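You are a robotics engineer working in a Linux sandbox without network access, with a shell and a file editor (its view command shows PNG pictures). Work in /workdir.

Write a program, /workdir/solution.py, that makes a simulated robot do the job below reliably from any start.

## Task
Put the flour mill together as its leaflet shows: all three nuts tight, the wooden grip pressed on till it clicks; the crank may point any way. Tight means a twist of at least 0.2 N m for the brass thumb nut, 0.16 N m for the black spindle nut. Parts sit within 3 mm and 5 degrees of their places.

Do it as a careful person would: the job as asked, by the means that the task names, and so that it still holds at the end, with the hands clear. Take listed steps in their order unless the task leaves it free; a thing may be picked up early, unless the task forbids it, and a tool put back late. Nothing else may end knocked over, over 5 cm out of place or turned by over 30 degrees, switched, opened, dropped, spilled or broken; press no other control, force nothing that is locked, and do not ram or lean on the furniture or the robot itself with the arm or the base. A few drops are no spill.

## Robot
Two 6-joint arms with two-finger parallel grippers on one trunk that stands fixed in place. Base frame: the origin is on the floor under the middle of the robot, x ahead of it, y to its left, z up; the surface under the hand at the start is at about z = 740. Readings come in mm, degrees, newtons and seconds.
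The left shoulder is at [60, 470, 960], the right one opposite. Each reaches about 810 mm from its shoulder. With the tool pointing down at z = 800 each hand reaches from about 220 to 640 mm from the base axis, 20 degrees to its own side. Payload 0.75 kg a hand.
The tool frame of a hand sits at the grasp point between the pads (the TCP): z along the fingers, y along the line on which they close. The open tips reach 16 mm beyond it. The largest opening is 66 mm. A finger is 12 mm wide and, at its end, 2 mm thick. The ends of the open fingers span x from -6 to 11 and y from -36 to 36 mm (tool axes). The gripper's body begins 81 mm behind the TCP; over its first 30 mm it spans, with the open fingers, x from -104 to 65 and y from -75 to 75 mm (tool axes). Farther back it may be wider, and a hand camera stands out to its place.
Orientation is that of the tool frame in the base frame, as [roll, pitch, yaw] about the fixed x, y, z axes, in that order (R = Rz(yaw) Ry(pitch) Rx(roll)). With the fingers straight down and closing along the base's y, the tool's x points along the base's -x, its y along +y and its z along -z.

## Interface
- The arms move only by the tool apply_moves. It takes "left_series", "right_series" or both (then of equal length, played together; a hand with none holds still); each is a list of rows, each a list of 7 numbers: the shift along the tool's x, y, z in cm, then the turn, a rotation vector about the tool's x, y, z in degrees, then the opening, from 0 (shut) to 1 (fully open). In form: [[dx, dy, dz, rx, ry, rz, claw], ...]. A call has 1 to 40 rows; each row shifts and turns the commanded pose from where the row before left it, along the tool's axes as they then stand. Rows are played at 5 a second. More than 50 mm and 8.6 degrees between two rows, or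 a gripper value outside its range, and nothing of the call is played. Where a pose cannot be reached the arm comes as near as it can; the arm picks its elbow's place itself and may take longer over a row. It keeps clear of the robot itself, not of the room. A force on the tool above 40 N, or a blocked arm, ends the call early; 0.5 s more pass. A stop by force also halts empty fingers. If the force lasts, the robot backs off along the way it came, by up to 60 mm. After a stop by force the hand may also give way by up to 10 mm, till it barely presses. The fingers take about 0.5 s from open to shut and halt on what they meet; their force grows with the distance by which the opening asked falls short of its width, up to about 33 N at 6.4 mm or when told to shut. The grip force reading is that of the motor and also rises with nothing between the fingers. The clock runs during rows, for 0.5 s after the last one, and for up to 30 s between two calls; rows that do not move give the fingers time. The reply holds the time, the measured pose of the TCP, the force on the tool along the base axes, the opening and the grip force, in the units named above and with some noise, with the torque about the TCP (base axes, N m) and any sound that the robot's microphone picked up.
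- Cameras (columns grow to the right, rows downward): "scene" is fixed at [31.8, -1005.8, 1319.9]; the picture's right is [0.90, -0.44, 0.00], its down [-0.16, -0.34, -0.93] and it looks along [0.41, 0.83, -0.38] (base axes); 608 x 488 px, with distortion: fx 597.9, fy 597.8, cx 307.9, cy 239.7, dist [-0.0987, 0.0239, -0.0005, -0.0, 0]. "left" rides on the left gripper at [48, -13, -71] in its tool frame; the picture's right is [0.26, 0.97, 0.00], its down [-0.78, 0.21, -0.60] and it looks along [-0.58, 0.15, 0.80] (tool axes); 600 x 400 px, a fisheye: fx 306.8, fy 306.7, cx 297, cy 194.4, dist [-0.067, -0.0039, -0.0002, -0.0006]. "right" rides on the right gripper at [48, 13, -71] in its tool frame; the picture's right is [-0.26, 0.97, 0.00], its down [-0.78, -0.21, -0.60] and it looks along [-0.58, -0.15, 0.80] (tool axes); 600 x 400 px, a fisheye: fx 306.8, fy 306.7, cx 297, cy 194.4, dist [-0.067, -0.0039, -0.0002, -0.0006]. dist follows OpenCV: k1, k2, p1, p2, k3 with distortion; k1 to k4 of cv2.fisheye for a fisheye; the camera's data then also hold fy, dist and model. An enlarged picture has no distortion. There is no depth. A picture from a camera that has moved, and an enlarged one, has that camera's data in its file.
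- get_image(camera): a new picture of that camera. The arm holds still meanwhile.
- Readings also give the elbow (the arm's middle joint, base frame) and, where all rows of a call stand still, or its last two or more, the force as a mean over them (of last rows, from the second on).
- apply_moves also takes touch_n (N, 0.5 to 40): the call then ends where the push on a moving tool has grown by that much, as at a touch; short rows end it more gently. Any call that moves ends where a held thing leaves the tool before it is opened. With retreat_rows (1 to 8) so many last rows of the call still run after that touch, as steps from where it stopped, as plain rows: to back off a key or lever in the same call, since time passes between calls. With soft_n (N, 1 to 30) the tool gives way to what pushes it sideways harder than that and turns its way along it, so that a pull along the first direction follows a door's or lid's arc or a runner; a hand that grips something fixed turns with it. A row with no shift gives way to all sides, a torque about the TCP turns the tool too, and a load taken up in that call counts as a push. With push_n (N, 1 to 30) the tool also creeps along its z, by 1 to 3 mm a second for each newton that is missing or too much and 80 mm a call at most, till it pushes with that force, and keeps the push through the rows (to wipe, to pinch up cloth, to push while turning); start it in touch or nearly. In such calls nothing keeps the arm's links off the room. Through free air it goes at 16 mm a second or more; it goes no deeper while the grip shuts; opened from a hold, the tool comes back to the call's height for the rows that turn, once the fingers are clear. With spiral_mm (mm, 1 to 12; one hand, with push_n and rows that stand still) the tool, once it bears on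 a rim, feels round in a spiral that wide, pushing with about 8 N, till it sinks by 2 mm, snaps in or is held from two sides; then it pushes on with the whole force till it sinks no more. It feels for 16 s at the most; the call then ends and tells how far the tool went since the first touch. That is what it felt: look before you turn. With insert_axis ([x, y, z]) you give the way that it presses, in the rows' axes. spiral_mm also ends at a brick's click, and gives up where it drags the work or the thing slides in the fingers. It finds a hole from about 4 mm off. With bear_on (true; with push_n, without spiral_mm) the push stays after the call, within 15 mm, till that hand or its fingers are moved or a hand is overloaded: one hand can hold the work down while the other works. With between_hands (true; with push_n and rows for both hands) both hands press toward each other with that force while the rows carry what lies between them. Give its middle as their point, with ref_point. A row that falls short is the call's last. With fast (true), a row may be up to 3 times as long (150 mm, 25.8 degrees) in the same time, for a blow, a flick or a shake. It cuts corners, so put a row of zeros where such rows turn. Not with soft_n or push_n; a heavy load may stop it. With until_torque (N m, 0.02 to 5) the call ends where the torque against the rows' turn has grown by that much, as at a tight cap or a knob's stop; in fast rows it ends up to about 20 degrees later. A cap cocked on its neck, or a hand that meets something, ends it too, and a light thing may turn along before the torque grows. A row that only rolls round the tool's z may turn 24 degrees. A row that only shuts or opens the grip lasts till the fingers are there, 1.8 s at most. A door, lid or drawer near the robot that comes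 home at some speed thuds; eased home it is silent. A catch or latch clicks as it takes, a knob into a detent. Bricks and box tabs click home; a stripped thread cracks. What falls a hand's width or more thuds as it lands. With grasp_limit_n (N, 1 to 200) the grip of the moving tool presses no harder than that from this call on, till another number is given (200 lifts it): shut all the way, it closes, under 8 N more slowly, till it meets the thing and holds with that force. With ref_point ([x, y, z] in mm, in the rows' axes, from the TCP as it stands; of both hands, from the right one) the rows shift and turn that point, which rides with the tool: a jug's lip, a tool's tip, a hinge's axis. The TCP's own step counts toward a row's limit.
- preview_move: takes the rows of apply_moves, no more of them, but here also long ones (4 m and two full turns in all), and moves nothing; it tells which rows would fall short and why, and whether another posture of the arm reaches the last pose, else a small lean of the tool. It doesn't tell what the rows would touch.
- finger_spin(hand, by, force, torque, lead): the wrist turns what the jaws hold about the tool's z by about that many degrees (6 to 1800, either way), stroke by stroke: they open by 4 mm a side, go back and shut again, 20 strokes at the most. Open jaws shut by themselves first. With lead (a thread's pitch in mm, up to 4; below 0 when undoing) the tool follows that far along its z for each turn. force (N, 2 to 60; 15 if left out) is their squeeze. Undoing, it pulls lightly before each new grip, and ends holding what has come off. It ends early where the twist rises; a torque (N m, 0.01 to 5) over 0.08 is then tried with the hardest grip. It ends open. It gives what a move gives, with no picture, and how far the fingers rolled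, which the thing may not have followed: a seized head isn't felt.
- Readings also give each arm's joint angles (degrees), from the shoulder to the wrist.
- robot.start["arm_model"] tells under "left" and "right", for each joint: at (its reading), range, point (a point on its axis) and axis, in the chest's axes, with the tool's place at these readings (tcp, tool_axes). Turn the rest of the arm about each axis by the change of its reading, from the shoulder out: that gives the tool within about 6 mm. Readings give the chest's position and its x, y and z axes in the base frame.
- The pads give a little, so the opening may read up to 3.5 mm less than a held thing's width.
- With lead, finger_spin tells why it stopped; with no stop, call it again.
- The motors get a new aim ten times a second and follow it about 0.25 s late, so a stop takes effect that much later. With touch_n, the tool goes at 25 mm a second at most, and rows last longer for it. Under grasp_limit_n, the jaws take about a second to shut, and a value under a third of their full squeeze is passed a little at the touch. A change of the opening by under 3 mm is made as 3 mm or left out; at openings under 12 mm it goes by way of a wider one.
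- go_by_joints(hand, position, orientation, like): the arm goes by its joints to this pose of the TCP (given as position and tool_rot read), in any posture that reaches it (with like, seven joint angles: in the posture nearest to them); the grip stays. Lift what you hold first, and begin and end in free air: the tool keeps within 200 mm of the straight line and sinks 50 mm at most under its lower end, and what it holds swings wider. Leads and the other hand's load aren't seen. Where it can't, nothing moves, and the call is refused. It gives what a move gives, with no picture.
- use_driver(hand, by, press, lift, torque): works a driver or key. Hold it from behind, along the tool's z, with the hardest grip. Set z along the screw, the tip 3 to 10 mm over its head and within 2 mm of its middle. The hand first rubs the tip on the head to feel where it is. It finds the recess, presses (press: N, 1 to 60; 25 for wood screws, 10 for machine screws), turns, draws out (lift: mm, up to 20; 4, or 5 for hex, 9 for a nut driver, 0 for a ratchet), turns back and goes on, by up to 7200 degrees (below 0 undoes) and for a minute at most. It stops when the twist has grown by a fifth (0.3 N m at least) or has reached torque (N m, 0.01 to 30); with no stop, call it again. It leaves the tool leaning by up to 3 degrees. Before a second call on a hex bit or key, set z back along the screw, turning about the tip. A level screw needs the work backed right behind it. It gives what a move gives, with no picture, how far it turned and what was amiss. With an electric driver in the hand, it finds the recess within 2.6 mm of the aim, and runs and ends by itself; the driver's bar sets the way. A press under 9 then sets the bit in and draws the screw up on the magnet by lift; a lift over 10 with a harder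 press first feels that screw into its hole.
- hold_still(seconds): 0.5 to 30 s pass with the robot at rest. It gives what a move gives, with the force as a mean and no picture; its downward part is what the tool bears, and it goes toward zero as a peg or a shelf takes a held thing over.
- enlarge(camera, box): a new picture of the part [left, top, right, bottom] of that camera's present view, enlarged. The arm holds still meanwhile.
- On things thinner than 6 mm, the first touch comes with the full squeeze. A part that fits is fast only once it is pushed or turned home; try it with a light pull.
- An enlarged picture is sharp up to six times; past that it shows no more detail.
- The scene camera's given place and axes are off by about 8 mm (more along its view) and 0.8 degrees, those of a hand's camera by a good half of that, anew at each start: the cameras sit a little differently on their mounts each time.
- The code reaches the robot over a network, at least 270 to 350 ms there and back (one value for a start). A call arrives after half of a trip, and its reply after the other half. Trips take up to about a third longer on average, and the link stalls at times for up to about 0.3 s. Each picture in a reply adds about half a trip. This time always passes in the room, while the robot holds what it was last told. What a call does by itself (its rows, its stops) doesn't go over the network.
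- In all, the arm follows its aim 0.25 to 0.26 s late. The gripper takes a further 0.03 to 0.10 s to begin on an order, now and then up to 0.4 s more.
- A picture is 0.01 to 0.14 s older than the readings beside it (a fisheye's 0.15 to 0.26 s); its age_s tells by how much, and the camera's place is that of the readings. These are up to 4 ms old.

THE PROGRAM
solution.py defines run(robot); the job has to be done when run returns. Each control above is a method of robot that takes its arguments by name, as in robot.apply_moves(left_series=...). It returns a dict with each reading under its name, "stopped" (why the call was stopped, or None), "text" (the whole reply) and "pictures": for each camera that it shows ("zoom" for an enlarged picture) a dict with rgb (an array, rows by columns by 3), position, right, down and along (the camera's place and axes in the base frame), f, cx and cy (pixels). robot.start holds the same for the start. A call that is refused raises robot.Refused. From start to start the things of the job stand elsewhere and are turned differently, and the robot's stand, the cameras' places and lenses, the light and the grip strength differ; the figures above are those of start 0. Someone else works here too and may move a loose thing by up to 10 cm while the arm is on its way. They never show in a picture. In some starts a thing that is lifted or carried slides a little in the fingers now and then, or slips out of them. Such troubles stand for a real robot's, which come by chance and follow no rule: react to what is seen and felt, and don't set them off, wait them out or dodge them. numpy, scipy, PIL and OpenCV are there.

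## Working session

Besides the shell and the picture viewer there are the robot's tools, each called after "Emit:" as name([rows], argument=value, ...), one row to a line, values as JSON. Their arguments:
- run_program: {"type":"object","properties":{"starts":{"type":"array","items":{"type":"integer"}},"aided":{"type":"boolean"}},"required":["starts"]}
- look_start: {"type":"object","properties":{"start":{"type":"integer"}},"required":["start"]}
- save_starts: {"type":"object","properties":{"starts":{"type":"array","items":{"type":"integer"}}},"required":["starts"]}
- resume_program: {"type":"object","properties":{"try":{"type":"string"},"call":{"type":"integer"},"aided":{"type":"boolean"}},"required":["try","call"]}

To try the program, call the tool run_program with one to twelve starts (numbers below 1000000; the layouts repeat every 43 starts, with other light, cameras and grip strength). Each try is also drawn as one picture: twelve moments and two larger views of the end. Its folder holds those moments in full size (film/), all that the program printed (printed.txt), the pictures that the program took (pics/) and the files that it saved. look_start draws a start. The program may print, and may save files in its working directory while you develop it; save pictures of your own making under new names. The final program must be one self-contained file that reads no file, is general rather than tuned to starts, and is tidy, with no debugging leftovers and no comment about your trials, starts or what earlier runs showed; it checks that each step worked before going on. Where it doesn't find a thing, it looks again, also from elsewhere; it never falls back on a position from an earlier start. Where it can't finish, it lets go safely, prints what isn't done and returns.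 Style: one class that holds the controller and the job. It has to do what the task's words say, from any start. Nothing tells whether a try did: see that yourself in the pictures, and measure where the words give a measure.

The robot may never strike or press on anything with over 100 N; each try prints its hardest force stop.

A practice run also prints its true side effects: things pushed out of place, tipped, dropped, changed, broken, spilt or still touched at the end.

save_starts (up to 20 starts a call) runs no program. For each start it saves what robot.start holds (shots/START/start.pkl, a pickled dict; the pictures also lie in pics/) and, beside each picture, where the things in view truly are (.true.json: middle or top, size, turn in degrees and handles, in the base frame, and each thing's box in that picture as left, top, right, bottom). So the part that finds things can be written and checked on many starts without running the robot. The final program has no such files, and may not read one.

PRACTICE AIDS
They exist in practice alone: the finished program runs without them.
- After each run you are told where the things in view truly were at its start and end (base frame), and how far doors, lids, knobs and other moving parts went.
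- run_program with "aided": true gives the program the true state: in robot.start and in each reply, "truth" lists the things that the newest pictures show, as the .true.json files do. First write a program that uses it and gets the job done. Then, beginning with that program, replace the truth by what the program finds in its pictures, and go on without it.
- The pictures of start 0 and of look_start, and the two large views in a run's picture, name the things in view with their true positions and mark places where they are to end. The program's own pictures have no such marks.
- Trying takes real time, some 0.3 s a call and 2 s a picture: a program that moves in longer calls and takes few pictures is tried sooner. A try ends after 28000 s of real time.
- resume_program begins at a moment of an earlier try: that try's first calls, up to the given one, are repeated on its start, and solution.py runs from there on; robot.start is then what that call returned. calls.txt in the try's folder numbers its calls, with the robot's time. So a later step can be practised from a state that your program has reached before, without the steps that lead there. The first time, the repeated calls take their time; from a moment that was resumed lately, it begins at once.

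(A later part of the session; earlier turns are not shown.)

```bash
cd /workdir && cat src/f_1_plan.py src/f_2_find.py src/f_3_drag.py
```

```text
    # ------------------------------------------------------------ planning

    def bones(self, name):
        return carry(self.pose(name), BONES[PARTS[name].kind])

    def obstacles(self, near, but=()):
        """The parts round a point, as their points in the base frame and their solids."""
        names = [name for name in self.parts() if name not in but and self.items[name].parent not in HANDS
                 and norm(self.bones(name)[:, :2] - near[:2], axis=1).min() < 200]
        return Record(points=np.vstack([np.zeros((1, 3)), *map(self.bones, names)]),
                      solids=[(self.model(name), inv(self.pose(name))) for name in names])

    def choose(self, hand, options, width, obstacles, floor):
        """The cheapest of (cost, tool poses, tag) once reach and clearance are counted in, as (cost, tag)."""
        arm, model, best = self.arms[hand], gripper(round(width)), (np.inf, None)
        corners = np.vstack([solid.corners for solid in model.solids])
        ground = np.select([corners[:, 2] > -40, np.arange(len(corners)) < 32], [np.inf, 6], -5)

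        def awkward(pose):
            swing, (straight, roll) = abs(wrap(facing(pose) - outward(arm, pose))), wrist_state(arm, pose)
            return (swing * (0.03 + 0.001 * (180 - lean(pose))) + 5 * max(abs(roll) - 150, swing - 160, 0)
                    + max(overreach(arm, pose) + 15, 0) ** 2 / 25 + max(straight + 5, 0) ** 2 / 3)

        def cramped(pose):
            """A cost for each finger and one for the rest of the hand."""
            spots, points = carry(pose, corners), carry(inv(pose), obstacles.points)
            gaps = np.min([spots[:, 2] - floor + ground,
                           *(distance(solid, carry(into, spots), True) for solid, into in obstacles.solids)], 0)
            rooms = np.array([min(distance(shape(solids=solids), points).min(), own.min())
                              for solids, own in zip((model.solids[:1], model.solids[1:2], model.solids[2:]), np.split(gaps, [16, 32]))])
            return 0.15 * (12 - rooms).clip(0) ** 2 + 30 * (2.5 - rooms).clip(0)

        for cost, poses, tag in sorted(((cost + max(map(awkward, poses)), poses, tag) for cost, poses, tag in options),
                                       key=lambda option: option[0]):
            if cost >= best[0]:
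                break
            worst = 0
            for pose in poses:
                worst = np.maximum(worst, cramped(pose))
                if cost + worst.sum() >= best[0]:
                    break
            else:
                best = cost + worst.sum(), tag
        return best

    def seat(self, name, yaw, out=0.0):
        """Where a part belongs, turned by yaw, or that far out along its way."""
        part = PARTS[name]
        return self.pose(part.on) @ flat(*(part.seat + out * part.way), yaw)

    def plan_place(self, name, hand, grasp):
        """The best yaw of the seat for this grasp, and how far above the seat the fingers have to let go."""
        part = PARTS[name]
        options = [(0.4 * drop, [self.seat(name, yaw, out) @ grasp for out in (drop, drop + 20, drop + 45, part.gates[0] + 8)
                                 if out <= part.gates[0] + 8], (yaw, drop))
                   for yaw in np.arange(0, 360, part.keyed or 10) for drop in range(0, part.drop + 1, 4)]
        return self.choose(hand, options, part.width + 6, self.obstacles(self.pose("body")[:3, 3], [name]), self.pose("body")[2, 3])

    def plan_pick(self, name):
        """The hand, and the tool's pose in the part's frame, that suit both the picking and the placing best."""
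        part, pose, plans = PARTS[name], self.pose(name), []
        obstacles = self.obstacles(pose[:3, 3], [name])
        for hand in HANDS:
            for tilt in part.tilts:
                for yaw in part.yaws:
                    grasp = pointing(part.spot + rise(tilt) * Z, yaw, tilt) @ frame(-PAD)
                    turns = [flat(0, 0, 0, turn) @ grasp for turn in np.arange(0, 360, 10 if part.width > 50 else part.period or 10)]
                    cost, turned_grasp = self.choose(hand, [(0.35 * tilt, [pose @ turn], turn) for turn in turns],
                                                     min(part.width + 20, 66), obstacles, self.bones(name)[:, 2].min())
                    plans.append((cost, hand, turned_grasp))
        best = (np.inf, None, None)
        for cost, hand, grasp in sorted(plans, key=lambda plan: plan[0]):
            if cost < best[0]:
                best = min(best, (cost + self.plan_place(name, hand, grasp)[0], hand, grasp), key=lambda plan: plan[0])
        return best

    def plan_lay(self, name, hand, grasp, leans):
        """The cost and pose for laying a part down on the free strip of the table, tipped by the first of two angles if that can be."""
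        part, shoulder, options = PARTS[name], self.arms[hand].shoulder, []
        sites = [np.array([300, np.copysign(y, shoulder[1]), TABLE]) for y in (280, 350, 210)]
        obstacles = self.obstacles(sites[0], [name])
        for (rank, site), tipped, swing in product(enumerate(sites), leans, range(-180, 180, 30)):
            place = flat(0, 0, 0, bearing(site - shoulder) + swing) @ resting(part.kind, tipped)
            place = flat(*site - carry(place @ grasp, PAD) * [1, 1, 0]) @ place
            if (lean(place @ grasp) > 119 and (tipped % 180 == 0 or abs(swing) == 90)
                    and norm(obstacles.points[:, :2] - site[:2], axis=1).min() > 70):
                options.append((150 * (tipped != leans[0]) + 3 * rank, [place @ grasp], place))
        return self.choose(hand, options, part.width + 8, obstacles, TABLE)

    def plan_turn(self, name):
        """The cost, hand and grasp that bring a fallen part a step nearer to upright, and the pose to lay it down in."""
        part, pose, bones, plans = PARTS[name], self.pose(name), BONES[PARTS[name].kind], [(np.inf, None, None, None)]
        step = np.argmin(np.abs(np.array(part.rests) - lean(pose)))
        tipped, obstacles = part.rests[step], self.obstacles(pose[:3, 3], [name])
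        turns = [flat(0, 0, 0, turn) for turn in (range(0, 360, 15) if tipped == 180 else [bearing(-pose[2])])]
        for hand, tilt, way, y, low in product(HANDS, tipped - np.arange(0, 61, 15), (1, -1), {part.spot[1], -part.spot[1]},
                                               [part.spot[2], *np.arange(20, part.spot[2] - 10, 20)]):
            z = low + rise(tilt)
            spot = min(abs(y) + part.width / 2 - 11, 0), y, z if tilt <= 90 else bones[:, 2].max() + 2.5 - z
            grasp = pointing(spot, 90 - 90 * way, way * tilt) @ frame(-PAD)
            if distance(gripper(part.width + 8), carry(inv(grasp), bones)).min() > 0:
                cost, turn = self.choose(hand, [(0.3 * (tipped - tilt), [pose @ turn @ grasp], turn) for turn in turns],
                                         min(part.width + 20, 66), obstacles, self.bones(name)[:, 2].min())
                more, place = self.plan_lay(name, hand, grasp, part.rests[step - 1:step + 1])
                if place is not None:
                    plans.append((cost + more, hand, turn @ grasp, place @ inv(turn)))
        return min(plans, key=lambda plan: plan[0])

    def flight(self, hand, goal):
        """Waypoints that take a hand and its load to a goal, over all that stands on the way."""
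        arm, start = self.arms[hand], self.pose(hand)
        load = carry(self.items[arm.held].pose, BONES[PARTS[arm.held].kind]) if arm.held else np.zeros((0, 3))
        load = np.vstack([load, [0, 0, 16]])
        hang = max(-(load @ pose[2, :3]).min() for pose in (start, goal))
        span = max(norm((load @ pose[:2, :3].T), axis=1).max() for pose in (start, goal))
        share = np.linspace(0, 1, int(norm(gap(goal, start)[:2]) / 30) + 2)
        spots = start[:3, 3] + share[:, None] * (goal - start)[:3, 3]
        tops = np.vstack([self.bones(name) for name in self.parts() if name != arm.held] + [np.zeros(3)])
        aside = norm(tops[:, :2] - spots[:, None, :2], axis=2)
        needs = (tops[:, 2] - 1.2 * np.maximum(aside - max(span + 45, 110), 0)).max(1).clip(TABLE + 106) + hang + 20
        spots[:, 2] = np.maximum(spots[:, 2], needs)
        for k in range(1, len(spots) - 1):
            spots[k, 2] = max(spots[k, 2], min(spots[:k, 2].max(), spots[k:, 2].max()))
        return [blend(arm, start, goal, part, spot) for part, spot in zip(share, spots)] + [goal]

    def travel(self, hand, goal, also=None):
        """Takes a hand to a goal while the other may go to its own."""
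        goals = {hand: goal} if also is None else {hand: goal, other(hand): also}
        if not self.move({hand: self.flight(hand, goal) for hand, goal in goals.items()}):
            self.check_hold(hand)
            if self.reply["stopped"]:
                raise Setback("the way was blocked")

    def post(self, hand):
        """Where an idle hand waits, with its camera on the mill."""
        centre, arm = self.pose("body")[:3, 3], self.arms[hand]
        return viewpoint(arm, centre + 150 * Z, bearing(centre - arm.shoulder), 30, 310)

    # ------------------------------------------------------------ finding the parts

    def station(self, hand, spot, away=400):
        """The tool pose from which a hand's camera overlooks a spot on the table."""
        arm = self.arms[hand]
        return viewpoint(arm, np.r_[spot, TABLE], bearing(spot - arm.shoulder[:2]), 0, away)

    def trial(self, view, kind, pose):
        """Fits a shape to a picture near a pose in the base frame, without learning from it."""
        (camera, twist), model, radius = self.locate(view.camera), SHAPES[kind], norm(BONES[kind] @ pose[:2, :3].T, axis=1).max()
        into, tilt = inv(camera), 0.5 + 3 * (kind in self.fallen) + np.sqrt(np.diag(twist @ self.covariance @ twist.T)[3:5].max())
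        axes, ray = np.kron(np.eye(2), into[:3, :3]), np.r_[carry(into, pose[:3, 3]), 0, 0, 0]
        spread = [1 + 0.03 * radius] * 3 + [tilt, tilt, max(3, 180 / radius)]
        fit = align(view, model, into @ pose, self.screens(view, None),
                    axes * np.square(spread) @ axes.T + np.outer(ray, ray) * (9 / norm(ray)) ** 2)
        if not fit:
            return Record(kind=kind, pose=pose, score=0.0)
        showing = min(fit.count / max(len(visible(view, model, fit.pose, [])[0]), 1), 1)
        return Record(kind=kind, pose=camera @ fit.pose, score=merit(fit) * showing ** 0.3)

    def guesses(self, hand, pictures, names):
        """What may be one of the named parts in the first of some pictures; close-ups check it and join the pictures."""
        wide, camera, known, found = pictures[0], self.pose(hand + " camera"), self.things(), []

        def allowed(spots):
            free = norm(spots[:, :2] - self.arms[hand].shoulder[:2], axis=1) < 730
            for thing in known:
                free[free] = distance(SHAPES[thing.kind], carry(inv(thing.pose), spots[free] + 5 * Z)) > 0
            return free

        cases = {(part.kind, tipped): 360 if tipped % 180 else part.period for part in map(PARTS.get, names)
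                 for tipped in (part.rests if part.kind in self.fallen else [0])}
        for (kind, tipped), period in cases.items():
            rest = flat(0, 0, TABLE + 10 * (kind != "body")) @ resting(kind, tipped) @ flat(0, 0, 0, tipped / 3)
            poses = sweep(wide, SHAPES[kind], rest, period, camera, allowed, self.screens(wide, None))
            rough = [guess for guess in (self.trial(wide, kind, pose) for pose in poses[:8])
                     if guess.score > 0.35 and not any(overlap(guess, thing) for thing in known)]
            scores, places = np.array([guess.score for guess in rough]), np.array([guess.pose[:2, 3] for guess in rough])
            for best in peaks(scores, places, 4, 12):
                points = carry(rough[best].pose, BONES[kind])
                views = [view for view in pictures[1:] if inside(view, project(view, carry(inv(camera), points)), 10).all()
                         and (view.f[0] > 4 * self.lenses[hand].f[0] or np.ptp(points, axis=0).max() > 90)]
                if not views:
                    views = [self.shoot(hand, points, 100)]
                    pictures += views
                view = max(views, key=lambda view: view.f[0])
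                found.append(self.trial(view, kind, rough[best].pose))
                view.blurred, view.grains = {}, {}
        return found

    def things(self):
        return [Record(kind=PARTS[name].kind, pose=self.pose(name)) for name in self.parts()]

    def missing(self, names):
        return [name for name in names if not self.known(name)]

    def adopt(self, guesses, names, least):
        """Shares the guesses out among the missing parts and enters those that score well enough."""
        names, known = self.missing(names), self.things()
        open_guesses = [guess for guess in guesses if guess.score > 0.4 and not any(overlap(guess, thing) for thing in known)]
        for guess in best_choice(open_guesses, [PARTS[name].kind for name in names]):
            if guess.score >= least:
                name = next(name for name in self.missing(names) if PARTS[name].kind == guess.kind)
                pose = guess.pose if guess.kind in self.fallen else flat(*guess.pose[:3, 3], heading(guess.pose))
                pose = flat(0, 0, max(TABLE - carry(pose, BONES[guess.kind])[:, 2].min(), 0)) @ pose
                self.enter(name, None, pose, self.on_table(name, pose, 8, 4, 5))
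        return len(self.missing(names)) < len(names)

    def search(self, names, spots, away=400):
        """Overlooks spots on the table in turn until the named parts are found."""
        guesses = []
        for spot in np.array(spots, float):
            if not self.missing(names):
                return
            hand = HANDS[int(spot[1] < 0)]
            self.travel(hand, self.station(hand, spot, away), self.post(other(hand)) if self.known("body") else None)
            if self.known("body"):
                self.look(hand, "body")
            pictures = [self.shoot(hand, np.r_[spot, TABLE] + 0.44 * away * np.array([X, Y, -X, -Y]))]
            for _ in range(2):
                guesses += self.guesses(hand, pictures, self.missing(names))
                if not self.adopt(guesses, names, 0.8):
                    break
        self.adopt(guesses, names, 0.56)

    def find(self, name):
        """Looks for a lost part round its last place, then for all loose parts all over the table."""
        last = self.items[name].pose[:2, 3] if name in self.items else np.array([550, 0])
        self.fallen.add(PARTS[name].kind)
        self.search([name], [last])
        self.search([name], last + [(0, 70), (0, -70), (-70, 0)], 340)
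        if not self.known(name):
            self.survey()
        if not self.known(name):
            raise Setback(f"the {name} was not found")

    def survey(self):
        loose = [name for name in PARTS if name != "body" and name not in self.mounted()]
        for name in set(loose) & set(self.items):
            self.items[name].lost = True
        for spots, away in ROUNDS:
            self.search(loose, spots, away)

    def find_mill(self):
        """Finds the mill's body; its front is the side with the drawer's mouth, or the one that was so before."""
        former = self.pose("body") if "body" in self.items else None
        x, y = (550, 0) if former is None else former[:2, 3]
        for spots, away in [([(x, y + 40), (x, y - 40)], 400), *ROUNDS]:
            self.search(["body"], spots, away)
        if not self.known("body"):
            raise Setback("the mill's body was not found")
        body, ahead, mouths = self.pose("body"), 0 if former is None else heading(former), []
        self.enter("body", None, flat(*body[:2, 3], TABLE, ahead + wrap(heading(body) - ahead, 180)), [20, 20, 1, 0.05, 0.05, 4])
        self.move({hand: self.flight(hand, self.station(hand, body[:2, 3])) for hand in HANDS})
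        for hand in HANDS:
            view = self.shoot(hand, self.bones("body"))
            self.match(view, "body")
            mouths.append(agreement(view, [inv(self.pose(view.camera)) @ self.pose("body")], *outline(MOUTH, X), 2)[0])
        if former is None and max(mouths) < 0.3:
            self.items["body"].pose = self.pose("body") @ flat(0, 0, 0, 180)
        say("mouths", mouths)

    # ------------------------------------------------------------ bringing the mill within reach

    def fetch_mill(self, stand):
        """Slides the mill along the table by its side rods, to an x, y and heading."""
        for _ in range(9):
            body = self.pose("body")
            way, turn = stand[:2] - body[:2, 3], wrap(stand[2] - heading(body))
            if norm(way) < 15 and abs(turn) < 8:
                return
            legs = np.ceil(max(norm(way) / 125, abs(turn) / 38))
            self.drag(flat(*(body[:2, 3] + way / [legs, 1]), body[2, 3], heading(body) + turn / legs))
        raise Setback("the mill could not be brought within reach")

    def rod_grasp(self, hand, goal):
        """The side rod nearer to a hand, and a grasp of it whose pads face the pull; both in the mill's frame."""
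        body, arm = self.pose("body"), self.arms[hand]
        side = 1 if (body[1, 1] > 0) == (hand == "left") else -1
        rod, options = np.array([0, 64 * side, 80]), []
        for tilt in (30, 37, 44, 52):
            for swing in range(-60, 61, 10):
                grasp = pointing(rod, swing - 90 * side, tilt)
                options.append((0.2 * abs(swing) + 0.1 * tilt, [body @ grasp, goal @ grasp, blend(
                    arm, body @ grasp, goal @ grasp, 0.5, carry((body + goal) / 2, rod))], grasp))
        return rod, self.choose(hand, options, 30, self.obstacles(body[:3, 3], ["body"]), body[2, 3])[1]

    def drag(self, goal):
        rods, grasps = zip(*(self.rod_grasp(hand, goal) for hand in HANDS))

        def holding(body, back=0.0):
            return {hand: [body @ grasp @ frame((0, 0, -back))] for hand, grasp in zip(HANDS, grasps)}

        self.move({hand: self.flight(hand, poses[0]) for hand, poses in holding(self.pose("body"), 70).items()})
        for hand in HANDS:
            if not self.look(hand, "body"):
                self.lose("body")
                raise Setback("the mill is not where it was")
        for arm in self.arms.values():
            arm.opening = 36
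        self.move(holding(self.pose("body")), 15)
        self.squeeze(left=0, right=0)
        start = body = self.pose("body")
        spots = [carry(inv(self.pose(hand)) @ body, rod) for hand, rod in zip(HANDS, rods)]
        held = all(1 < arm.width < 9 for arm in self.arms.values())
        for share in (0.3, 0.65, 1, 1):
            if held and (norm(gap(goal, body)[:2]) > 7 or abs(gap(goal, body)[5]) > 5):
                held = self.move(holding(flat(0, 0, 3) @ nudge(start, share * gap(goal, start))), 10, contact=True)
                left, right = (carry(self.pose(hand), spot) for hand, spot in zip(HANDS, spots))
                body = flat(*(left + right)[:2] / 2, body[2, 3], bearing((left - right) * rods[0][1]) - 90)
        self.enter("body", None, body, [6, 6, 1, 0.1, 0.1, 4] if held else [15, 15, 1, 0.1, 0.1, 8])
        self.move({hand: [self.pose(hand)] for hand in HANDS})
        self.squeeze(left=36, right=36)
        self.move({hand: [self.pose(hand) @ frame((0, 0, -70))] for hand in HANDS})
        self.squeeze(left=66, right=66)
        for hand in HANDS:
            self.look(hand, "body")
```

```bash
cd /workdir && cat src/f_4_parts.py
```

```text
    # ------------------------------------------------------------ picking

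    def mounted(self):
        return [name for name in self.parts() if self.items[name].parent in PARTS]

    def check_hold(self, hand):
        arm = self.arms[hand]
        if arm.held and (arm.width < max(PARTS[arm.held].width - 6, 0.3) or "left the tool" in str(self.reply["stopped"])):
            raise Setback(f"the {arm.held} slipped out")

    def grasp(self, name, cost, hand, grasp):
        """Closes a hand on a part as planned."""
        if cost > 600:
            raise Setback(f"the {name} cannot be taken where it is")
        part, arm = PARTS[name], self.arms[hand]

        def above(lift):
            return flat(0, 0, lift) @ self.pose(name) @ grasp

        clear = self.bones(name)[:, 2].max() - carry(above(0), 16 * Z)[2] + 10
        arm.opening = 66
        self.travel(hand, above(clear + 50), self.post(other(hand)))
        for lift in (clear, 0):
            self.loosen(name, self.on_table(name, self.pose(name), 1, 0.3, 1))
            if not self.look(hand, name) and name not in self.mounted():
                self.lose(name)
                raise Setback(f"the {name} is not where it was")
            if not lift:
                self.squeeze(**{hand: part.width + (7 if name in self.mounted() else 20)})
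            self.move({hand: [above(lift)]}, 12)
        for _ in range(2):
            off = gap(self.pose(hand), above(0))
            if off[2] > 4 and self.reply[hand + "_wrist_force"][2] > 12:
                raise Setback(f"the fingers met something on their way to the {name}")
            if norm(off[:3]) > 1.5:
                self.move({hand: [above(0)]})
        self.squeeze(**{hand: 0})
        if not max(part.width - 5, 0.3) < arm.width < part.width + 5:
            raise Setback(f"the fingers missed the {name}")
        held = inv(self.pose(hand)) @ self.pose(name)
        held[1, 3] = inv(grasp)[1, 3]
        arm.held, arm.taken = name, Record(pose=self.pose(name), hold=held, on_mill=name in self.mounted())
        if not arm.taken.on_mill:
            self.places[name] = arm.taken.pose
        self.enter(name, hand, held, [1, 0.7, 1, 1.5, 2, 2])

    def lift(self, name, hand):
        """Lifts a grasped part off the table, or draws it off the mill, and sees how it sits in the fingers."""
        part, taken, shift = PARTS[name], self.arms[hand].taken, 25 * Z
        if taken.on_mill:
            way = self.pose("body")[:3, :3] @ part.way
            shift = way * (part.gates[0] + 16 - gap(taken.pose, self.seat(name, 0))[:3] @ way)
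        self.move({hand: [flat(*shift) @ self.pose(hand)]}, 12)
        self.check_hold(hand)
        if not self.look(hand, name):
            raise Setback(f"the {name} does not show in the fingers")
        self.check_slide(name, hand)

    def check_slide(self, name, hand):
        slid = gap(inv(self.items[name].pose), inv(self.arms[hand].taken.hold))
        if norm(slid[:3]) > 8 or norm(slid[3:5]) > 22:
            raise Setback(f"the {name} slid in the fingers")

    def open_up(self, hand, top):
        """Lets the arm's strain go, opens the fingers and lifts them over a height."""
        arm = self.arms[hand]
        self.move({hand: [self.pose(hand)]})
        self.squeeze(**{hand: max(arm.width, PARTS[arm.held].width if arm.held else 0) + 7})
        arm.held = None
        self.move({hand: [flat(0, 0, max(top - carry(self.pose(hand), 16 * Z)[2], 0) + 20) @ self.pose(hand)]}, 15)
        self.squeeze(**{hand: 66})

    def set_down(self, hand):
        """Puts a held part down on its place on the table."""
        arm, name = self.arms[hand], self.arms[hand].held
        place = self.places[name]

        def above(lift):
            goal = place @ inv(self.items[name].pose)
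            return flat(0, 0, lift) @ (goal if lean(goal) > 115 else place @ inv(arm.taken.hold))

        if norm(gap(self.pose(hand), above(0))[[0, 1, 3, 4, 5]]) > 20:
            self.travel(hand, above(25))
            self.look(hand, name)
        for lift, contact in ((6, False), (-1.5, True)):
            self.move({hand: [above(lift)]}, 8, contact=contact)
            self.check_hold(hand)
        self.enter(name, None, place, self.on_table(name, place, 3, 1.5, 5))
        self.open_up(hand, self.bones(name)[:, 2].max())

    def stand_up(self, name):
        """Turns a part that has fallen over upright again, a quarter turn at a time."""
        for _ in range(5):
            if lean(self.pose(name)) < 40:
                return
            cost, hand, grasp, place = self.plan_turn(name)
            self.grasp(name, cost, hand, grasp)
            self.lift(name, hand)
            self.places[name] = place
            self.set_down(hand)
        raise Setback(f"the {name} does not stand up")

    def free_hands(self):
        """Leaves both hands open and empty after a setback."""
        for hand, arm in self.arms.items():
            try:
                self.check_hold(hand)
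                if arm.held:
                    self.set_down(hand)
            except Setback:
                self.lose(arm.held)
                arm.held = None
            if arm.opening < 66:
                self.open_up(hand, carry(self.pose(hand), 16 * Z)[2] + 20)

    # ------------------------------------------------------------ placing

    def sight(self, name, hand, gate):
        """Measures a held part against the mill, with its own hand's camera and with the other one from the side."""
        self.loosen("body", [0.2, 0.2, 0.05, 0.01, 0.01, 0.05])
        self.loosen(name, [0.1, 0.1, 0.1, 0.2, 0.3, 0.1])
        if PARTS[name].on != "body":
            self.loosen(PARTS[name].on, [0, 0, 0, 0, 0, 2])
        rest = [key for key in self.mounted() if key != "drawer"]
        own = self.look(hand, name, ["body"], rest)
        side = self.look(other(hand), name, [], ["body", *rest], [self.seat(name, 0, gate)[:3, 3] - 30 * Z])
        if not own and not side:
            raise Setback(f"the {name} does not show in the fingers")
        self.check_slide(name, hand)

    def miss(self, name, yaw, out):
        """How far a part's leading end is from a place on its way to the seat: along that way, and across it."""
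        part = PARTS[name]
        way, nose = self.pose("body")[:3, :3] @ part.way, -part.way * (BONES[part.kind] @ -part.way).max()
        off = carry(self.pose(name), nose) - carry(self.seat(name, yaw, out), nose)
        return off @ way, norm(np.cross(off, way))

    def lag(self, name, yaw):
        """How far out of its seat the hindmost point of a part's leading end is."""
        part, bones = PARTS[name], BONES[PARTS[name].kind]
        front = bones[bones @ part.way < (bones @ part.way).min() + 5]
        return ((carry(inv(self.seat(name, yaw)) @ self.pose(name), front) - front) @ part.way).max()

    def lead(self, name, yaw, out, pace=8, contact=False, **options):
        """Leads a held part to that far out of its seat; tells how far out it then is."""
        hand = self.items[name].parent
        self.move({hand: [self.seat(name, yaw, out) @ inv(self.items[name].pose)]}, pace, rest=2, contact=contact, **options)
        self.check_hold(hand)
        return self.miss(name, yaw, 0)[0]

    def stir(self, name, yaw, size):
        """Bears lightly on a held part while it circles and rocks a little, so that it may find its way."""
        hand, way, out = self.items[name].parent, PARTS[name].way, self.miss(name, yaw, 0)[0]
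        self.lead(name, yaw, out)
        self.play({hand: [self.seat(name, yaw + 2.5 * size * np.sin(1.5 * angle), out - min(angle * 2, 5))
                          @ frame(size * np.sin(angle / 4) * carry(frame(turn=np.degrees(angle) * way), Y))
                          @ inv(self.items[name].pose) for angle in np.linspace(0, 4 * np.pi, 20)[1:]]}, contact=True)
        self.check_hold(hand)

    def line_up(self, name, hand, yaw, gate):
        """Brings a held part just short of a gate, in line with its seat."""
        if not 9 < self.miss(name, yaw, gate)[0] < 22:
            self.lead(name, yaw, gate + 11)
        self.sight(name, hand, gate)
        self.lead(name, yaw, gate + 4)
        self.sight(name, hand, gate)
        for _ in range(6):
            out = self.lead(name, yaw, gate + 2)
            if out > gate + 4 and self.reply[hand + "_wrist_force"] @ self.pose("body")[:3, :3] @ PARTS[name].way > 11:
                gate = out
                self.lead(name, yaw, gate + 8)
            elif self.miss(name, yaw, gate + 2)[1] < 0.6:
                break
        say("   miss", np.round(self.miss(name, yaw, gate + 2), 2), gap(self.pose(name), self.seat(name, yaw, gate + 2)).round(2))

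    def pass_gate(self, name, hand, yaw, gate):
        for attempt in range(4):
            self.line_up(name, hand, yaw, gate)
            self.lead(name, yaw, max(gate - 8, -2), 4, True)
            for size in (1 + 0.6 * attempt, 0):
                self.look(hand, name)
                say("   gate", gate, "lag %.1f" % self.lag(name, yaw))
                if self.lag(name, yaw) < max(gate - 3, 3, PARTS[name].thread + 1.4):
                    return
                if size:
                    self.stir(name, yaw, size)
        raise Setback(f"the {name} does not go on")

    def descend(self, name, yaw, goal):
        """Leads a held part on to that far out of its seat, or firmly home; tells how far out it ends."""
        for attempt in range(6):
            out = self.lead(name, yaw, goal or -2, 8, True, touch_n=22)
            say("   out", out)
            if out < (goal + 4 if goal else 0.8):
                break
            if out > 4:
                self.stir(name, yaw, 1 + 0.3 * attempt)
        return out

    def enter_seated(self, name, yaw):
        part = PARTS[name]
        self.enter(name, part.on, flat(*part.seat, yaw), [0.6, 0.6, 0.7, 0.4, 0.4, 3 * bool(part.period)])

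    def withdraw(self, hand):
        self.open_up(hand, max(self.bones(name)[:, 2].max() for name in ("body", *self.mounted())))
        self.travel(hand, self.post(hand))

    def place(self, name, hand):
        """Takes a held part to its seat and lets go; gives how far out of its seat it may be at most."""
        part = PARTS[name]
        self.look(other(hand), "body")
        yaw, drop = self.plan_place(name, hand, inv(self.items[name].pose))[1]
        self.travel(hand, self.seat(name, yaw, part.gates[0] + 16) @ inv(self.items[name].pose))
        for gate in part.gates:
            if gate > drop:
                self.pass_gate(name, hand, yaw, gate)
        out = self.descend(name, yaw, drop + part.thread)
        self.enter_seated(name, yaw)
        self.withdraw(hand)
        return max(out, 0) + 4

    def behold(self, points):
        """Both hands' pictures of some points on the mill."""
        views = []
        self.loosen("body", [0.3, 0.3, 0.05, 0.01, 0.01, 0.1])
        for hand in HANDS:
            views.append(self.shoot(hand, np.vstack([*points, carry(self.pose("body"), level(oblong(-40, 40, -64, 64), 56))])))
            self.match(views[-1], "body", self.jolt("body"))
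        return views

    def judge(self, views, name, pose, jolt):
        """How well some pictures show a part within a jolt of a pose on its parent."""
        item = self.items[name]
        former, item.pose = item.pose, pose
        fits = [fit for fit in (self.fit(view, name, jolt)[0] for view in views) if fit and fit.count]
        item.pose = former
        return np.average([merit(fit) for fit in fits], weights=[fit.count ** 0.5 for fit in fits]) if fits else 0

    def follow_turn(self, name):
        """Finds anew how a part stands that is free to turn on the spindle."""
        item, jolt = self.items[name], np.r_[PARTS[name].sag * np.array([0.05, 0.05, 0.05, 0.6, 0.6]), 7]
        poses = [item.pose @ flat(0, 0, 0, turn) for turn in np.arange(0, PARTS[name].period, 20)]
        views = self.behold([carry(self.pose(item.parent) @ pose, BONES[name]) for pose in poses])
        item.pose = max(poses, key=lambda pose: self.judge(views, name, pose, jolt))
        self.loosen(name, jolt)
        for view in views:
            self.match(view, name)
        say("   turn", name, heading(self.pose(name)) - 90, lean(item.pose))

    def inspect(self, name, most):
        """How far out of its seat, up to the most given, both hands' cameras show a part; infinite if they don't."""
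        part, item = PARTS[name], self.items[name]
        if part.on == "crank":
            self.follow_turn("crank")
        views = self.behold([self.bones(name) + out * self.pose(part.on)[:3, :3] @ part.way for out in (0, most)])

        def case(out, jolt):
            pose = nudge(item.pose, np.r_[out * part.way, 0, 0, 0])
            return Record(score=self.judge(views, name, pose, jolt) - 0.1 * any(jolt), pose=pose, jolt=jolt)

        cases = [case(out, [0] * 6) for out in np.arange(0, most + 2, 2.5)]
        if max(case.score for case in cases) < 0.7:
            cases += [case(out, [2, 2, 2, 5, 5, 5 * bool(part.period)]) for out in np.arange(2, most + 5, 7)]
        say("   inspect", name, np.round([case.score for case in cases], 2))
        best = max(cases, key=lambda case: case.score)
        item.pose = best.pose
        if best.score < part.least:
            return np.inf
        self.loosen(name, best.jolt)
        for view in views:
            self.match(view, name)
        say("   seat", name, (item.pose[:3, 3] - part.seat).round(2), "lean %.1f yaw %.1f" % (lean(item.pose), heading(item.pose)))
        return max((item.pose[:3, 3] - part.seat) @ part.way, 0.6 * (lean(item.pose) - part.sag))
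```

```bash
cd /workdir && cat src/f_5_nuts.py src/f_6_job.py src/y_run.py src/x_full.txt src/x_exp.py
```

```text
    # ------------------------------------------------------------ screwing and pressing

    def roll(self, hand, turn, rest=0, **options):
        """Rolls a hand about its own axis, clockwise from behind; tells whether it went all the way."""
        count, claw = int(abs(turn) / 23.9) + 1, self.arms[hand].opening / 66
        rows = [[0, 0, 0, 0, 0, float(turn) / count, claw]] * count + [[0] * 6 + [claw]] * rest
        self.note(self.robot.apply_moves(**{hand + "_series": rows}, **options))
        return not self.reply["stopped"]

    def straddle(self, name, hand, angle):
        """Opens the fingers, winds the wrist to an angle and centres it over a nut, as low as its seat allows."""
        part, arm = PARTS[name], self.arms[hand]
        self.squeeze(**{hand: part.width + 10})
        if not self.roll(hand, angle - arm.joints[5] * arm.axes[5] @ arm.tool[:3, 2]):
            raise Setback("the wrist was blocked")
        self.loosen(name, [0.1, 0.1, 1.5, 0, 0, 0])
        if not self.look(hand, name, [], ["body", "bridge"]):
            self.lose(name)
            raise Setback(f"the {name} does not show on its rod")
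        for _ in range(5):
            spot = carry(self.pose(part.on), [*self.items[name].pose[:2, 3], part.seat[2] + 21.5])
            goal = pointing(spot, facing(self.pose(hand)))
            off = gap(self.pose(hand), goal)
            if norm(off[:2]) < 1.2 and abs(off[2]) < 2.5:
                break
            self.move({hand: [goal]}, 12)
        say("   nut", self.items[name].pose[:3, 3].round(1), "off", off[:3].round(1))

    def wrench(self, name, hand):
        """Turns a snug nut on in small steps with the hardest grip; tells whether it is then tight."""
        self.straddle(name, hand, -20)
        self.squeeze(**{hand: 0})
        twists = []
        while len(twists) < 20 and (len(twists) < 4 or max(twists) > 0.12):
            self.roll(hand, 1.5, 3)
            twists.append(-self.arms[hand].read[:3, 2] @ self.reply[hand + "_wrist_torque"])
            if twists[-1] > 1.65 * PARTS[name].torque:
                break
        say("   twists", np.round(twists, 2))
        return max(twists) > 1.35 * PARTS[name].torque

    def tighten(self, name):
        """Runs a nut down its thread stroke by stroke, with a light grip, and pulls it tight."""
        part, spot = PARTS[name], self.pose(name)[:3, 3]
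        hand = min(HANDS, key=lambda hand: norm(spot - self.arms[hand].shoulder))
        self.arms[hand].opening = part.width + 10
        self.travel(hand, pointing(spot + 55 * Z, bearing(spot - self.arms[hand].shoulder)), self.post(other(hand)))
        for stroke in range(14):
            self.straddle(name, hand, -150)
            self.squeeze(**{hand: part.width - 3.5})
            if (not self.roll(hand, 300, until_torque=0.08) or stroke > 8) and self.wrench(name, hand):
                self.squeeze(**{hand: part.width + 10})
                break
        else:
            raise Setback(f"the {name} does not get tight")
        self.withdraw(hand)
        self.items[name].pose[2, 3] = part.seat[2]
        if self.inspect(name, part.thread) > 2.5:
            raise Setback(f"the {name} is not down on its seat")

    def press_home(self, name):
        """Presses on a part's top with the shut fingers, harder step by step, till it clicks."""
        height, plans = self.model(name).solids[0].outer[-1, 1], []
        top = carry(self.pose(name), height * Z)
        for hand, arm in self.arms.items():
            poses = {tilt: pointing(top, bearing(top - arm.shoulder), tilt) @ frame(-TIP) for tilt in (0, 10, 20)}
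            plans.append((*self.choose(hand, [(tilt, [pose], pose) for tilt, pose in poses.items()], 0,
                                       self.obstacles(top, [name]), TABLE), hand))
        _, touch, hand = min(plans, key=lambda plan: plan[0])

        def above(lift):
            return flat(*(carry(self.pose(name), height * Z) - top + lift * Z)) @ touch

        self.travel(hand, above(30), self.post(other(hand)))
        for camera in (hand, other(hand)):
            self.look(camera, name, [PARTS[name].on], ["body", "spindle nut"])
        self.squeeze(**{hand: 0})
        for _ in range(5):
            if norm(gap(self.pose(hand), above(5))[:2]) > 1 or self.pose(hand)[2, 3] > above(12)[2, 3]:
                self.move({hand: [above(5)]}, 8)
        for depth in range(2, 34, 2):
            if self.clicked or not self.move({hand: [above(-depth)]}, 4, rest=2, contact=True):
                break
            if self.reply[hand + "_wrist_force"][2] > 35 or self.pose(hand)[2, 3] < above(-14)[2, 3]:
                break
        self.move({hand: [above(10)]}, 6)
        self.withdraw(hand)
        self.items[name].pose[2, 3] = PARTS[name].seat[2]
        if self.inspect(name, 5) > 2.5:
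            self.lose(name)
            raise Setback(f"the {name} is not down on its pin")
        if not self.clicked:
            raise Setback(f"the {name} has not clicked")

    # ------------------------------------------------------------ the job

    def check_seat(self, name, most):
        """Notes whether a part, at most that far out, is on its seat, or a nut on its thread."""
        out = self.inspect(name, most)
        if out == np.inf:
            self.lose(name)
        elif out < PARTS[name].thread + PARTS[name].near:
            self.seated.add(name)
        return name in self.seated

    def recover(self, name):
        """Looks for a lost part: on its way to the seat if it was last there, then on the table."""
        part = PARTS[name]
        if name in self.items and self.miss(name, 0, 0)[1] < 25:
            self.move({hand: self.flight(hand, self.post(hand)) for hand in HANDS})
            self.enter_seated(name, heading(inv(self.pose(part.on)) @ self.pose(name)))
            self.check_seat(name, part.gates[0] + 4)
        if not self.known(name):
            self.find(name)

    def put_on(self, name):
        """Brings a part to its seat, or a nut to its thread."""
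        if PARTS[name].on != "body" and name not in self.mounted():
            self.follow_turn(PARTS[name].on)
        self.stand_up(name)
        cost, hand, grasp = self.plan_pick(name)
        self.grasp(name, cost, hand, grasp)
        self.clicked = False
        self.lift(name, hand)
        if not self.check_seat(name, self.place(name, hand)):
            raise Setback(f"the {name} is not in its place")

    def mount(self, name):
        """Does the leaflet's step for one part."""
        if not self.known(name):
            self.recover(name)
        if name not in self.seated:
            self.put_on(name)
        if PARTS[name].thread:
            self.tighten(name)
        if name == "grip" and not self.clicked:
            self.press_home(name)

    def insist(self, step, *arguments):
        """Tries a step anew after each setback, up to six times."""
        for attempt in range(6):
            try:
                if not self.known("body"):
                    self.find_mill()
                return step(*arguments)
            except Setback as setback:
                say(f"note {setback}")
                self.free_hands()
                if attempt == 5 or attempt > 1:
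                    raise

    def calibrate(self):
        """Learns how each hand's camera sits from the sight of its fingers."""
        self.move({hand: [self.station(hand, np.array([550, y]))] for hand, y in zip(HANDS, (40, -40))})
        for hand in HANDS:
            self.match(self.shoot(hand, carry(self.pose(hand), [(0, -50, 16), (0, 50, 16), (0, 0, -20)])), hand + " fingers")

    def assemble(self):
        self.calibrate()
        self.insist(self.survey)
        self.insist(self.fetch_mill, DOCK)
        for name in list(PARTS)[1:]:
            self.insist(self.mount, name)
            if name == "drawer":
                self.insist(self.fetch_mill, BENCH)
            self.done.append(name)

    def work(self):
        """Does the job, or as much of it as can be done."""
        try:
            self.assemble()
            print("The mill is put together.")
        except Exception as error:
            print(f"Stopped, as {error}. Not done:", ", ".join(name for name in list(PARTS)[1:] if name not in self.done))
            self.free_hands()


def run(robot):
    MillAssembler(robot).work()
def experiment(s):
    mount, fetch = s.mount, s.fetch_mill
    if not s.resumed:
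        s.calibrate()
        s.insist(s.survey)
        for n in s.parts():
            T = s.pose(n); B = s.bones(n); c = (B.min(0) + B.max(0)) / 2
            ts = [t for t in s.robot.start.get("truth", []) if NAMES.get(t["name"]) == PARTS[n].kind]
            e = min([norm(c[:2] - t["centre"][:2]) for t in ts] + [999])
            if ts and e > 14: say("note survey", n, c.round(), "off by %.0f" % e)
        say("note missing", s.missing(PARTS))
        s.checkpoint("survey")
    if "drawer" not in s.seated: s.insist(s.fetch_mill, DOCK); s.tell("body"); s.checkpoint("body")
    for n in list(PARTS)[1:]:
        if n in s.done: continue
        s.insist(s.mount, n)
        s.tell(n)
        if n == "drawer": s.insist(s.fetch_mill, BENCH); s.tell(n, "body")
        s.done.append(n)
        s.checkpoint(n)
    s.tell("crank"); print("all done")
def experiment(s):
    s.calibrate()
    s.insist(s.survey)
    say("note missing", s.missing(PARTS))
    s.insist(s.fetch_mill, BENCH); s.checkpoint("body")
    seed = int(abs(s.robot.start["left_position"][0]) * 10); rng = np.random.default_rng(seed)
    big = list(rng.permutation(["casing", "grey stone", "hopper", "crank", "bridge", "drawer", "bush"]))
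    for n in [str(rng.choice(["thumb nut 1", "spindle nut"])), "flip", str(rng.choice(["shaft", "pillar 1"])), "grip", *map(str, big[:2])]:
        try:
            if n == "flip":
                n = str(rng.choice(["thumb nut 2", "spindle nut"]))
                if not s.known(n): s.recover(n)
                s.stand_up(n)
                H = BONES[PARTS[n].kind][:, 2].max()
                s.items[n].pose = s.pose(n) @ frame((0, 0, H), (0, 180, 0)); look = s.look; s.look = lambda c, m, *a: True if m == n else look(c, m, *a)
                try: s.stand_up(n)
                finally: del s.look
                s.lose(n)
            else:
                if not s.known(n): s.recover(n)
                s.stand_up(n)
                cost, hand, grasp = s.plan_pick(n); s.grasp(n, cost, hand, grasp); s.lift(n, hand)
                tilt = rng.uniform(20, 60) * (n not in big or n == "bush") + rng.uniform(0, 25) * (n in big)
                T = flat(-rng.uniform(0, 60), -np.sign(s.pose(hand)[1, 3]) * rng.uniform(0, 50), rng.uniform(70, 110)) @ s.pose(hand)
                s.move({hand: [flat(0, 0, 90) @ s.pose(hand), T @ frame(turn=(0, tilt * (1 if lean(T) < 165 else rng.choice([-1, 1])), 0))]})
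                s.squeeze(**{hand: 66}); s.arms[hand].held = None; s.lose(n)
                s.robot.hold_still(seconds=2)
            say("note dropped", n, s.pose(n)[:3, 3].round())
            s.checkpoint("drop" + n)
            def step():
                if not s.known(n): s.recover(n); s.tell(n)
                s.stand_up(n)
                cost, hand, grasp = s.plan_pick(n); s.grasp(n, cost, hand, grasp); s.lift(n, hand); s.tell(n); s.set_down(hand)
            s.insist(step)
            say("note recovered", n)
        except Setback as e:
            say("note FAILED", n, e); s.free_hands()
    print("all done")
```

```bash
cd /workdir && cat src/z_dev.py; cat /tmp/sub.py; cat /tmp/t_fall.py; cat dev/brief.sh; cat /tmp/hist.py; cat resume.txt; nproc; free -m
```

```text
# ================================================================ DEV ONLY
import pickle, time, os, traceback
np.set_printoptions(precision=2, suppress=True, linewidth=220)
LOG = open("log.txt", "w")
def say(*a):
    print(*a, file=LOG); LOG.flush()


NAMES={'red mill body':'body','flour drawer':'drawer','grey millstone':'grey stone','brass bush':'bush','drive shaft':'shaft','beige millstone':'beige stone','wooden stone casing':'casing','copper hopper':'hopper','black pillar':'pillar','red bridge bar':'bridge','mill crank':'crank','brass thumb nut':'thumb nut','black spindle nut':'spindle nut','wooden crank grip':'grip'}


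class Tap:
    def __init__(s, robot):
        s.robot, s.start, s.Refused, s.calls = robot, robot.start, robot.Refused, []
        s.true, s.offset = {}, 0; s.keep("start", {}, robot.start)
    def keep(s, name, kw, r):
        d = {k: v for k, v in r.items() if k != "pictures"}
        d["pictures"] = {c: {k: v for k, v in p.items() if k != "rgb"} for c, p in r.get("pictures", {}).items()}
        s.calls.append((name, kw, d))
    def __getattr__(s, name):
        def call(**kw):
            r = getattr(s.robot, name)(**kw); s.keep(name, kw, r)
            notes = [l for l in r["text"].split("\n") if l and not l.startswith(("left_", "right_", "t:", "chest", "truth")) and "joints allow" not in l and "stops so far" not in l]
            for t in r.get("truth", []):
                if t["name"] in NAMES: s.true.setdefault(NAMES[t["name"]], [])
            for n in {NAMES.get(t["name"]) for t in r.get("truth", [])} - {None}: s.true[n] = [t for t in r["truth"] if NAMES.get(t["name"]) == n]
            if name not in ("get_image", "enlarge") and (notes or r["stopped"]): say("   #%d" % (len(s.calls) - 1), name, r["stopped"], " | ".join(notes)[:400])
            return r
        return call


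class Dev(MillAssembler):
    def __init__(s, robot):
        s.views, s.fits, s.number = [], [], 0
        super().__init__(robot)
    def shoot(s, camera, *a, **k):
        v = super().shoot(camera, *a, **k); s.number += 1; v.number = s.number
        v.canvas = v.rgb.astype("u1").copy(); v.call = len(s.robot.calls) - 1
        s.views.append(v); s.flush(3)
        return v
    def flush(s, keep):
        while len(s.views) > keep:
            v = s.views.pop(0); cv2.imwrite("v%03d.jpg" % v.number, v.canvas[..., ::-1], [cv2.IMWRITE_JPEG_QUALITY, 88])
    def match(s, view, name, *a, **k):
        before = inv(s.pose(view.camera)) @ s.pose(name); t = time.process_time()
        global align
        real, got = align, []
        def spy(*args):
            got.append((args, real(*args))); return got[-1][1]
        align = spy
        try: score = super().match(view, name, *a, **k)
        finally: align = real
        after = inv(s.pose(view.camera)) @ s.pose(name)
        args, fit = min(got, key=lambda g: norm(gap(g[1].pose, after)) if g[1] else 0) if score else got[0]
        if fit:
            after = inv(s.pose(view.camera)) @ s.pose(name); took = not np.allclose(after, before); R = s.pose(view.camera)[:3, :3]; g = gap(fit.pose, before)
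            say("   v%03d %-5s %-13s %s %.2f n%4d u%.1f" % (view.number, view.camera[:5], name, ("ok " if args is got[0][0] else "JLT") if took else "REJ", fit.score, fit.count, norm(fit.unknowns)), np.r_[R @ g[:3], R @ g[3:]].round(1), "%.1fs" % (time.process_time() - t))
            P, T = visible(view, args[1], fit.pose, args[3], 5)
            for u, v in project(view, carry(fit.pose, P)).round().astype(int): view.canvas[v:v + 2, u] = (0, 255, 0) if took else (255, 0, 255)
            s.fits.append(dict(view=view.number, camera=view.camera, name=name, before=before, pose=fit.pose, cov=args[4], score=fit.score, took=took,
                               world={n: inv(s.pose(view.camera)) @ s.pose(n) for n in [*s.parts(), *HANDS]}, widths={h: a.width for h, a in s.arms.items()}, cam=s.pose(view.camera)))
        else: say("   v%03d %-5s %-13s hidden" % (view.number, view.camera[:5], name))
        return score
    def play(s, paths, *a, **k):
        ok = super().play(paths, *a, **k)
        for h, p in paths.items():
            e = gap(s.pose(h), p[-1])
            say("   #%d %-5s to" % (len(s.robot.calls) - 1, h), p[-1][:3, 3].round(0), "err", e.round(1), "F", np.round(s.reply[h + "_wrist_force"]), "w", s.reply[h + "_width"], *(["strain", s.arms[h].strain.round(1)] if k.get("contact") else []))
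        return ok
    def squeeze(s, **k):
        super().squeeze(**k); say("   #%d squeeze" % (len(s.robot.calls) - 1), k, [(s.reply[h + "_width"], s.reply[h + "_finger_force"]) for h in k])
    def plan_pick(s, name):
        t = time.process_time(); c, h, g = r = super().plan_pick(name); T = s.pose(name) @ g
        say("   plan", name, h, "cost %.1f tilt %.0f swing %.0f" % (c, 180 - lean(T), wrap(facing(T) - outward(s.arms[h], T))), "place %.1f %s" % (lambda c, t: (c, np.array(t)))(*s.plan_place(name, h, g)), "%.1fs" % (time.process_time() - t))
        return r
    def plan_turn(s, name):
        t = time.process_time(); c, h, g, p = r = super().plan_turn(name)
        if h: say("   plan_turn", name, h, "cost %.1f lean %.0f -> %.0f tool tilt %.0f -> %.0f" % (c, lean(s.pose(name)), lean(p), 180 - lean(s.pose(name) @ g), 180 - lean(p @ g)), p[:3, 3].round(), "%.1fs" % (time.process_time() - t))
        return r
    def adopt(s, guesses, names, least):
        if s.fallen: say("   guesses", [(g.kind, round(g.score, 2), round(lean(g.pose)), *g.pose[:3, 3].round().tolist()) for g in sorted(guesses, key=lambda g: -g.score)[:5]])
        return super().adopt(guesses, names, least)
    def roll(s, hand, turn, *a, **k):
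        ok = super().roll(hand, turn, *a, **k)
        if abs(turn) > 5: say("   #%d roll %.0f ->" % (len(s.robot.calls) - 1, turn), s.arms[hand].joints[5], s.pose(hand)[:3, 3].round(1), "F", np.round(s.reply[hand + "_wrist_force"]), "w", s.arms[hand].width, s.reply[hand + "_finger_force"])
        return ok
    def tell(s, *names):
        for n in names:
            T = s.pose(n); B = s.bones(n); c = (B.min(0) + B.max(0)) / 2
            say("   est", n, c.round(1), "z %.1f..%.1f yaw %.1f lean %.1f" % (B[:, 2].min(), B[:, 2].max(), heading(T) - 90, lean(T)), "true", [(t["centre"], t["foot_top_z"], t["yaw"], t.get("tilt")) for t in s.robot.true.get(PARTS[n].kind, [])])
    def checkpoint(s, tag):
        pickle.dump({k: v for k, v in s.__dict__.items() if k not in ("robot", "views", "fits", "number")} | {"start": s.robot.start}, open("state_%s.pkl" % tag.replace(" ", ""), "wb"))
        say("checkpoint", tag, "call", len(s.robot.calls) - 1 + s.robot.offset)
    def close(s):
        s.flush(0); pickle.dump((s.robot.calls, s.fits), open("tap.pkl", "wb"))
        for h, a in s.arms.items(): say(h, "flaws", a.flaws, "mount", gap(s.items[h + " camera"].pose, a.mount))
        say("cpu", time.process_time())


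def traced(name):
    inner = getattr(MillAssembler, name)
    def outer(s, *a, **k):
        say("> %s #%d t%.0f" % (name, len(s.robot.calls) - 1, s.reply["t"]), *[x for x in a if isinstance(x, (str, int, float))])
        try: return inner(s, *a, **k)
        except Setback as e:
            say("! Setback in", name, e); raise
    setattr(Dev, name, outer)
for _n in ("survey", "stand_up", "search", "find_mill", "fetch_mill", "drag", "grasp", "set_down", "place", "pass_gate", "find", "tighten", "press_home", "recover", "verify", "thread", "screw", "assemble", "release", "inspect"):
    if hasattr(MillAssembler, _n): traced(_n)


def from_truth(s):
    for t in s.robot.start["truth"]:
        if t["name"] in NAMES:
            n = NAMES[t["name"]]; T = flat(*t["centre"][:2], t["foot_top_z"][0], t["yaw"] + 90)
            if n in ("pillar", "thumb nut"): n += " 2" if n + " 1" in s.items else " 1"
            s.enter(n, None, T @ flat(2, 38, 0) if n == "crank" else T, [2, 2, 1, .05, .05, 1.5 * bool(PARTS[n].period)])


def run(robot):
    tap = Tap(robot)
    if "arm_model" in robot.start and robot.start["t"] < 0.01: job = Dev(tap); job.resumed = None
    else:
        file, call = open("/workdir/resume.txt").read().split(); state = pickle.load(open(file, "rb"))
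        job = Dev.__new__(Dev); job.clicked = False; job.fallen = set(); tap.start, tap.offset = state.pop("start"), int(call); job.__dict__.update(state, robot=tap, views=[], fits=[], number=0, resumed=file.split("state_")[1][:-4])
    try: experiment(job)
    except Exception: say(traceback.format_exc()); print(traceback.format_exc().strip().split("\n")[-1][-200:])
    finally: job.close()
def sub(file, old, new, count=1):
    s=open('/workdir/src/'+file).read()
    assert s.count(old)>=1, (file, old)
    open('/workdir/src/'+file,'w').write(s.replace(old,new,count))
import sys,time; sys.path.insert(0,'/workdir/dev')
from state import *
def setup(run,tag,view):
    R=Run(run); s=restore(run,tag); p=R.picture(view)
    k=max(i for i in range(p['call']) if R.calls[i][0]=='apply_moves'); s.note(R.calls[k][2])
    hand=p['camera']; s.track(hand,camera_pose(p)@inv(s.arms[hand].mount))
    return s,hand,make_view(p,hand+' camera'),R
if __name__=='__main__':
  for run,tag,view,name in [('040_start9','dropshaft',72,'shaft'),('040_start9','dropshaft',74,'shaft'),('040_start7','dropshaft',None,'shaft'),('040_start8','dropshaft',None,'shaft')]:
    if view is None:
        L=open(f'/workdir/runs/{run}/log.txt').read().split('note dropped '+name)[1]
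        import re; view=int(re.search(r' v(\d+) ',L)[1])+1
    s,hand,wide,R=setup(run,tag,view); kind=PARTS[name].kind; s.fallen.add(kind)
    camera=s.pose(hand+' camera'); t=time.time()
    rest=flat(0,0,750)@resting(kind,90)@flat(0,0,0,30)
    poses=sweep(wide,SHAPES[kind],rest,360,camera,lambda p:np.ones(len(p),bool),s.screens(wide,None))
    print(run,view,len(poses),'%.1fs'%(time.time()-t))
    for pose in poses[:8]:
        g=s.trial(wide,kind,pose); B=carry(g.pose,BONES[kind])
        print('  ',carry(pose,48*Z).round(),'%.0f'%bearing(pose[:3,2]),'->',carry(g.pose,48*Z).round(),'%.0f %.2f'%(bearing(g.pose[:3,2]),g.score),[(t.kind) for t in s.things() if overlap(g,t)])
#!/bin/bash
grep "^>\|^!\|plan \|inspect \|twists \|gate \|seat \|miss \|  out \|checkpoint\|Error\|apply_moves\|finger_spin\|JLT\|note " /workdir/runs/$1*/log.txt | grep -v "^> inspect" | cut -c1-${2:-130}
import sys,pickle
c,f=pickle.load(open(f'/workdir/runs/{sys.argv[1]}/tap.pkl','rb')); prev={}
lo,hi=int(sys.argv[2]),int(sys.argv[3])
for k,(n,kw,r) in enumerate(c):
    cnt={}
    for t in r.get('truth',[]):
        if any(a in t['name'] for a in sys.argv[4:]):
            i=cnt[t['name']]=cnt.get(t['name'],0)+1
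            d=(t['centre'],t['yaw'],t.get('tilt'),t['foot_top_z'])
            seen=prev.setdefault(t['name'],[])
            if d not in seen[-3:]:
                seen.append(d)
                if lo<=k<=hi: print(k,'t%.0f'%r.get('t',0),t['name'],*d)
/workdir/runs/036_start2/state_spindlenut2.pkl 893
2
               total        used        free      shared  buff/cache   available
Mem:            3984         290        3762          13         112        3694
Swap:              0           0           0
```

```bash
cd /workdir && ls runs/041_start0; head -c 3000 runs/041_start0/printed.txt; ls runs/041_start0/*.txt; wc runs/041_start0/*.txt; cat /tmp/t_turn.py; cat dev/state.py
```

```text
calls.txt
film
film.png
pics
printed.txt
probe.pkl
solution.py
runs/041_start0/calls.txt
runs/041_start0/printed.txt
 176  704 4085 runs/041_start0/calls.txt
   0    0    0 runs/041_start0/printed.txt
 176  704 4085 total
import sys,time; sys.path.insert(0,'/workdir/dev')
from state import *
rng=np.random.default_rng(0)
for name in ['shaft','pillar 1','grip','thumb nut 1','spindle nut','bush','grey stone','casing']:
    for trial in range(4):
        s=restore('039_start0','drawer'); s.fallen={PARTS[name].kind}
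        part=PARTS[name]; tipped=part.rests[-1 if trial%2 else 1]
        xy=s.pose(name)[:2,3]
        s.enter(name,None,flat(*xy,750,rng.uniform(0,360))@resting(part.kind,tipped)@flat(0,0,0,rng.uniform(0,360)),[1]*6)
        out=[]
        for k in range(5):
            if lean(s.pose(name))<40: break
            t=time.time(); c,h,g,p=s.plan_turn(name)
            if h is None: out.append('none'); break
            out.append('%s c%.0f %.0f->%.0f tool %.0f->%.0f %.1fs'%(h[0],c,lean(s.pose(name)),lean(p),180-lean(s.pose(name)@g),180-lean(p@g),time.time()-t))
            s.enter(name,None,p,[1]*6)
        print(name,out,'pick %.0f'%s.plan_pick(name)[0],flush=True)
import sys; sys.path.insert(0,'/workdir/dev')
from replay import *; from sol import *
def restore(run,tag):
    d=pickle.load(open(f'/workdir/runs/{run}/state_{tag}.pkl','rb')); s=MillAssembler.__new__(MillAssembler); s.__dict__.update(d); return s
```

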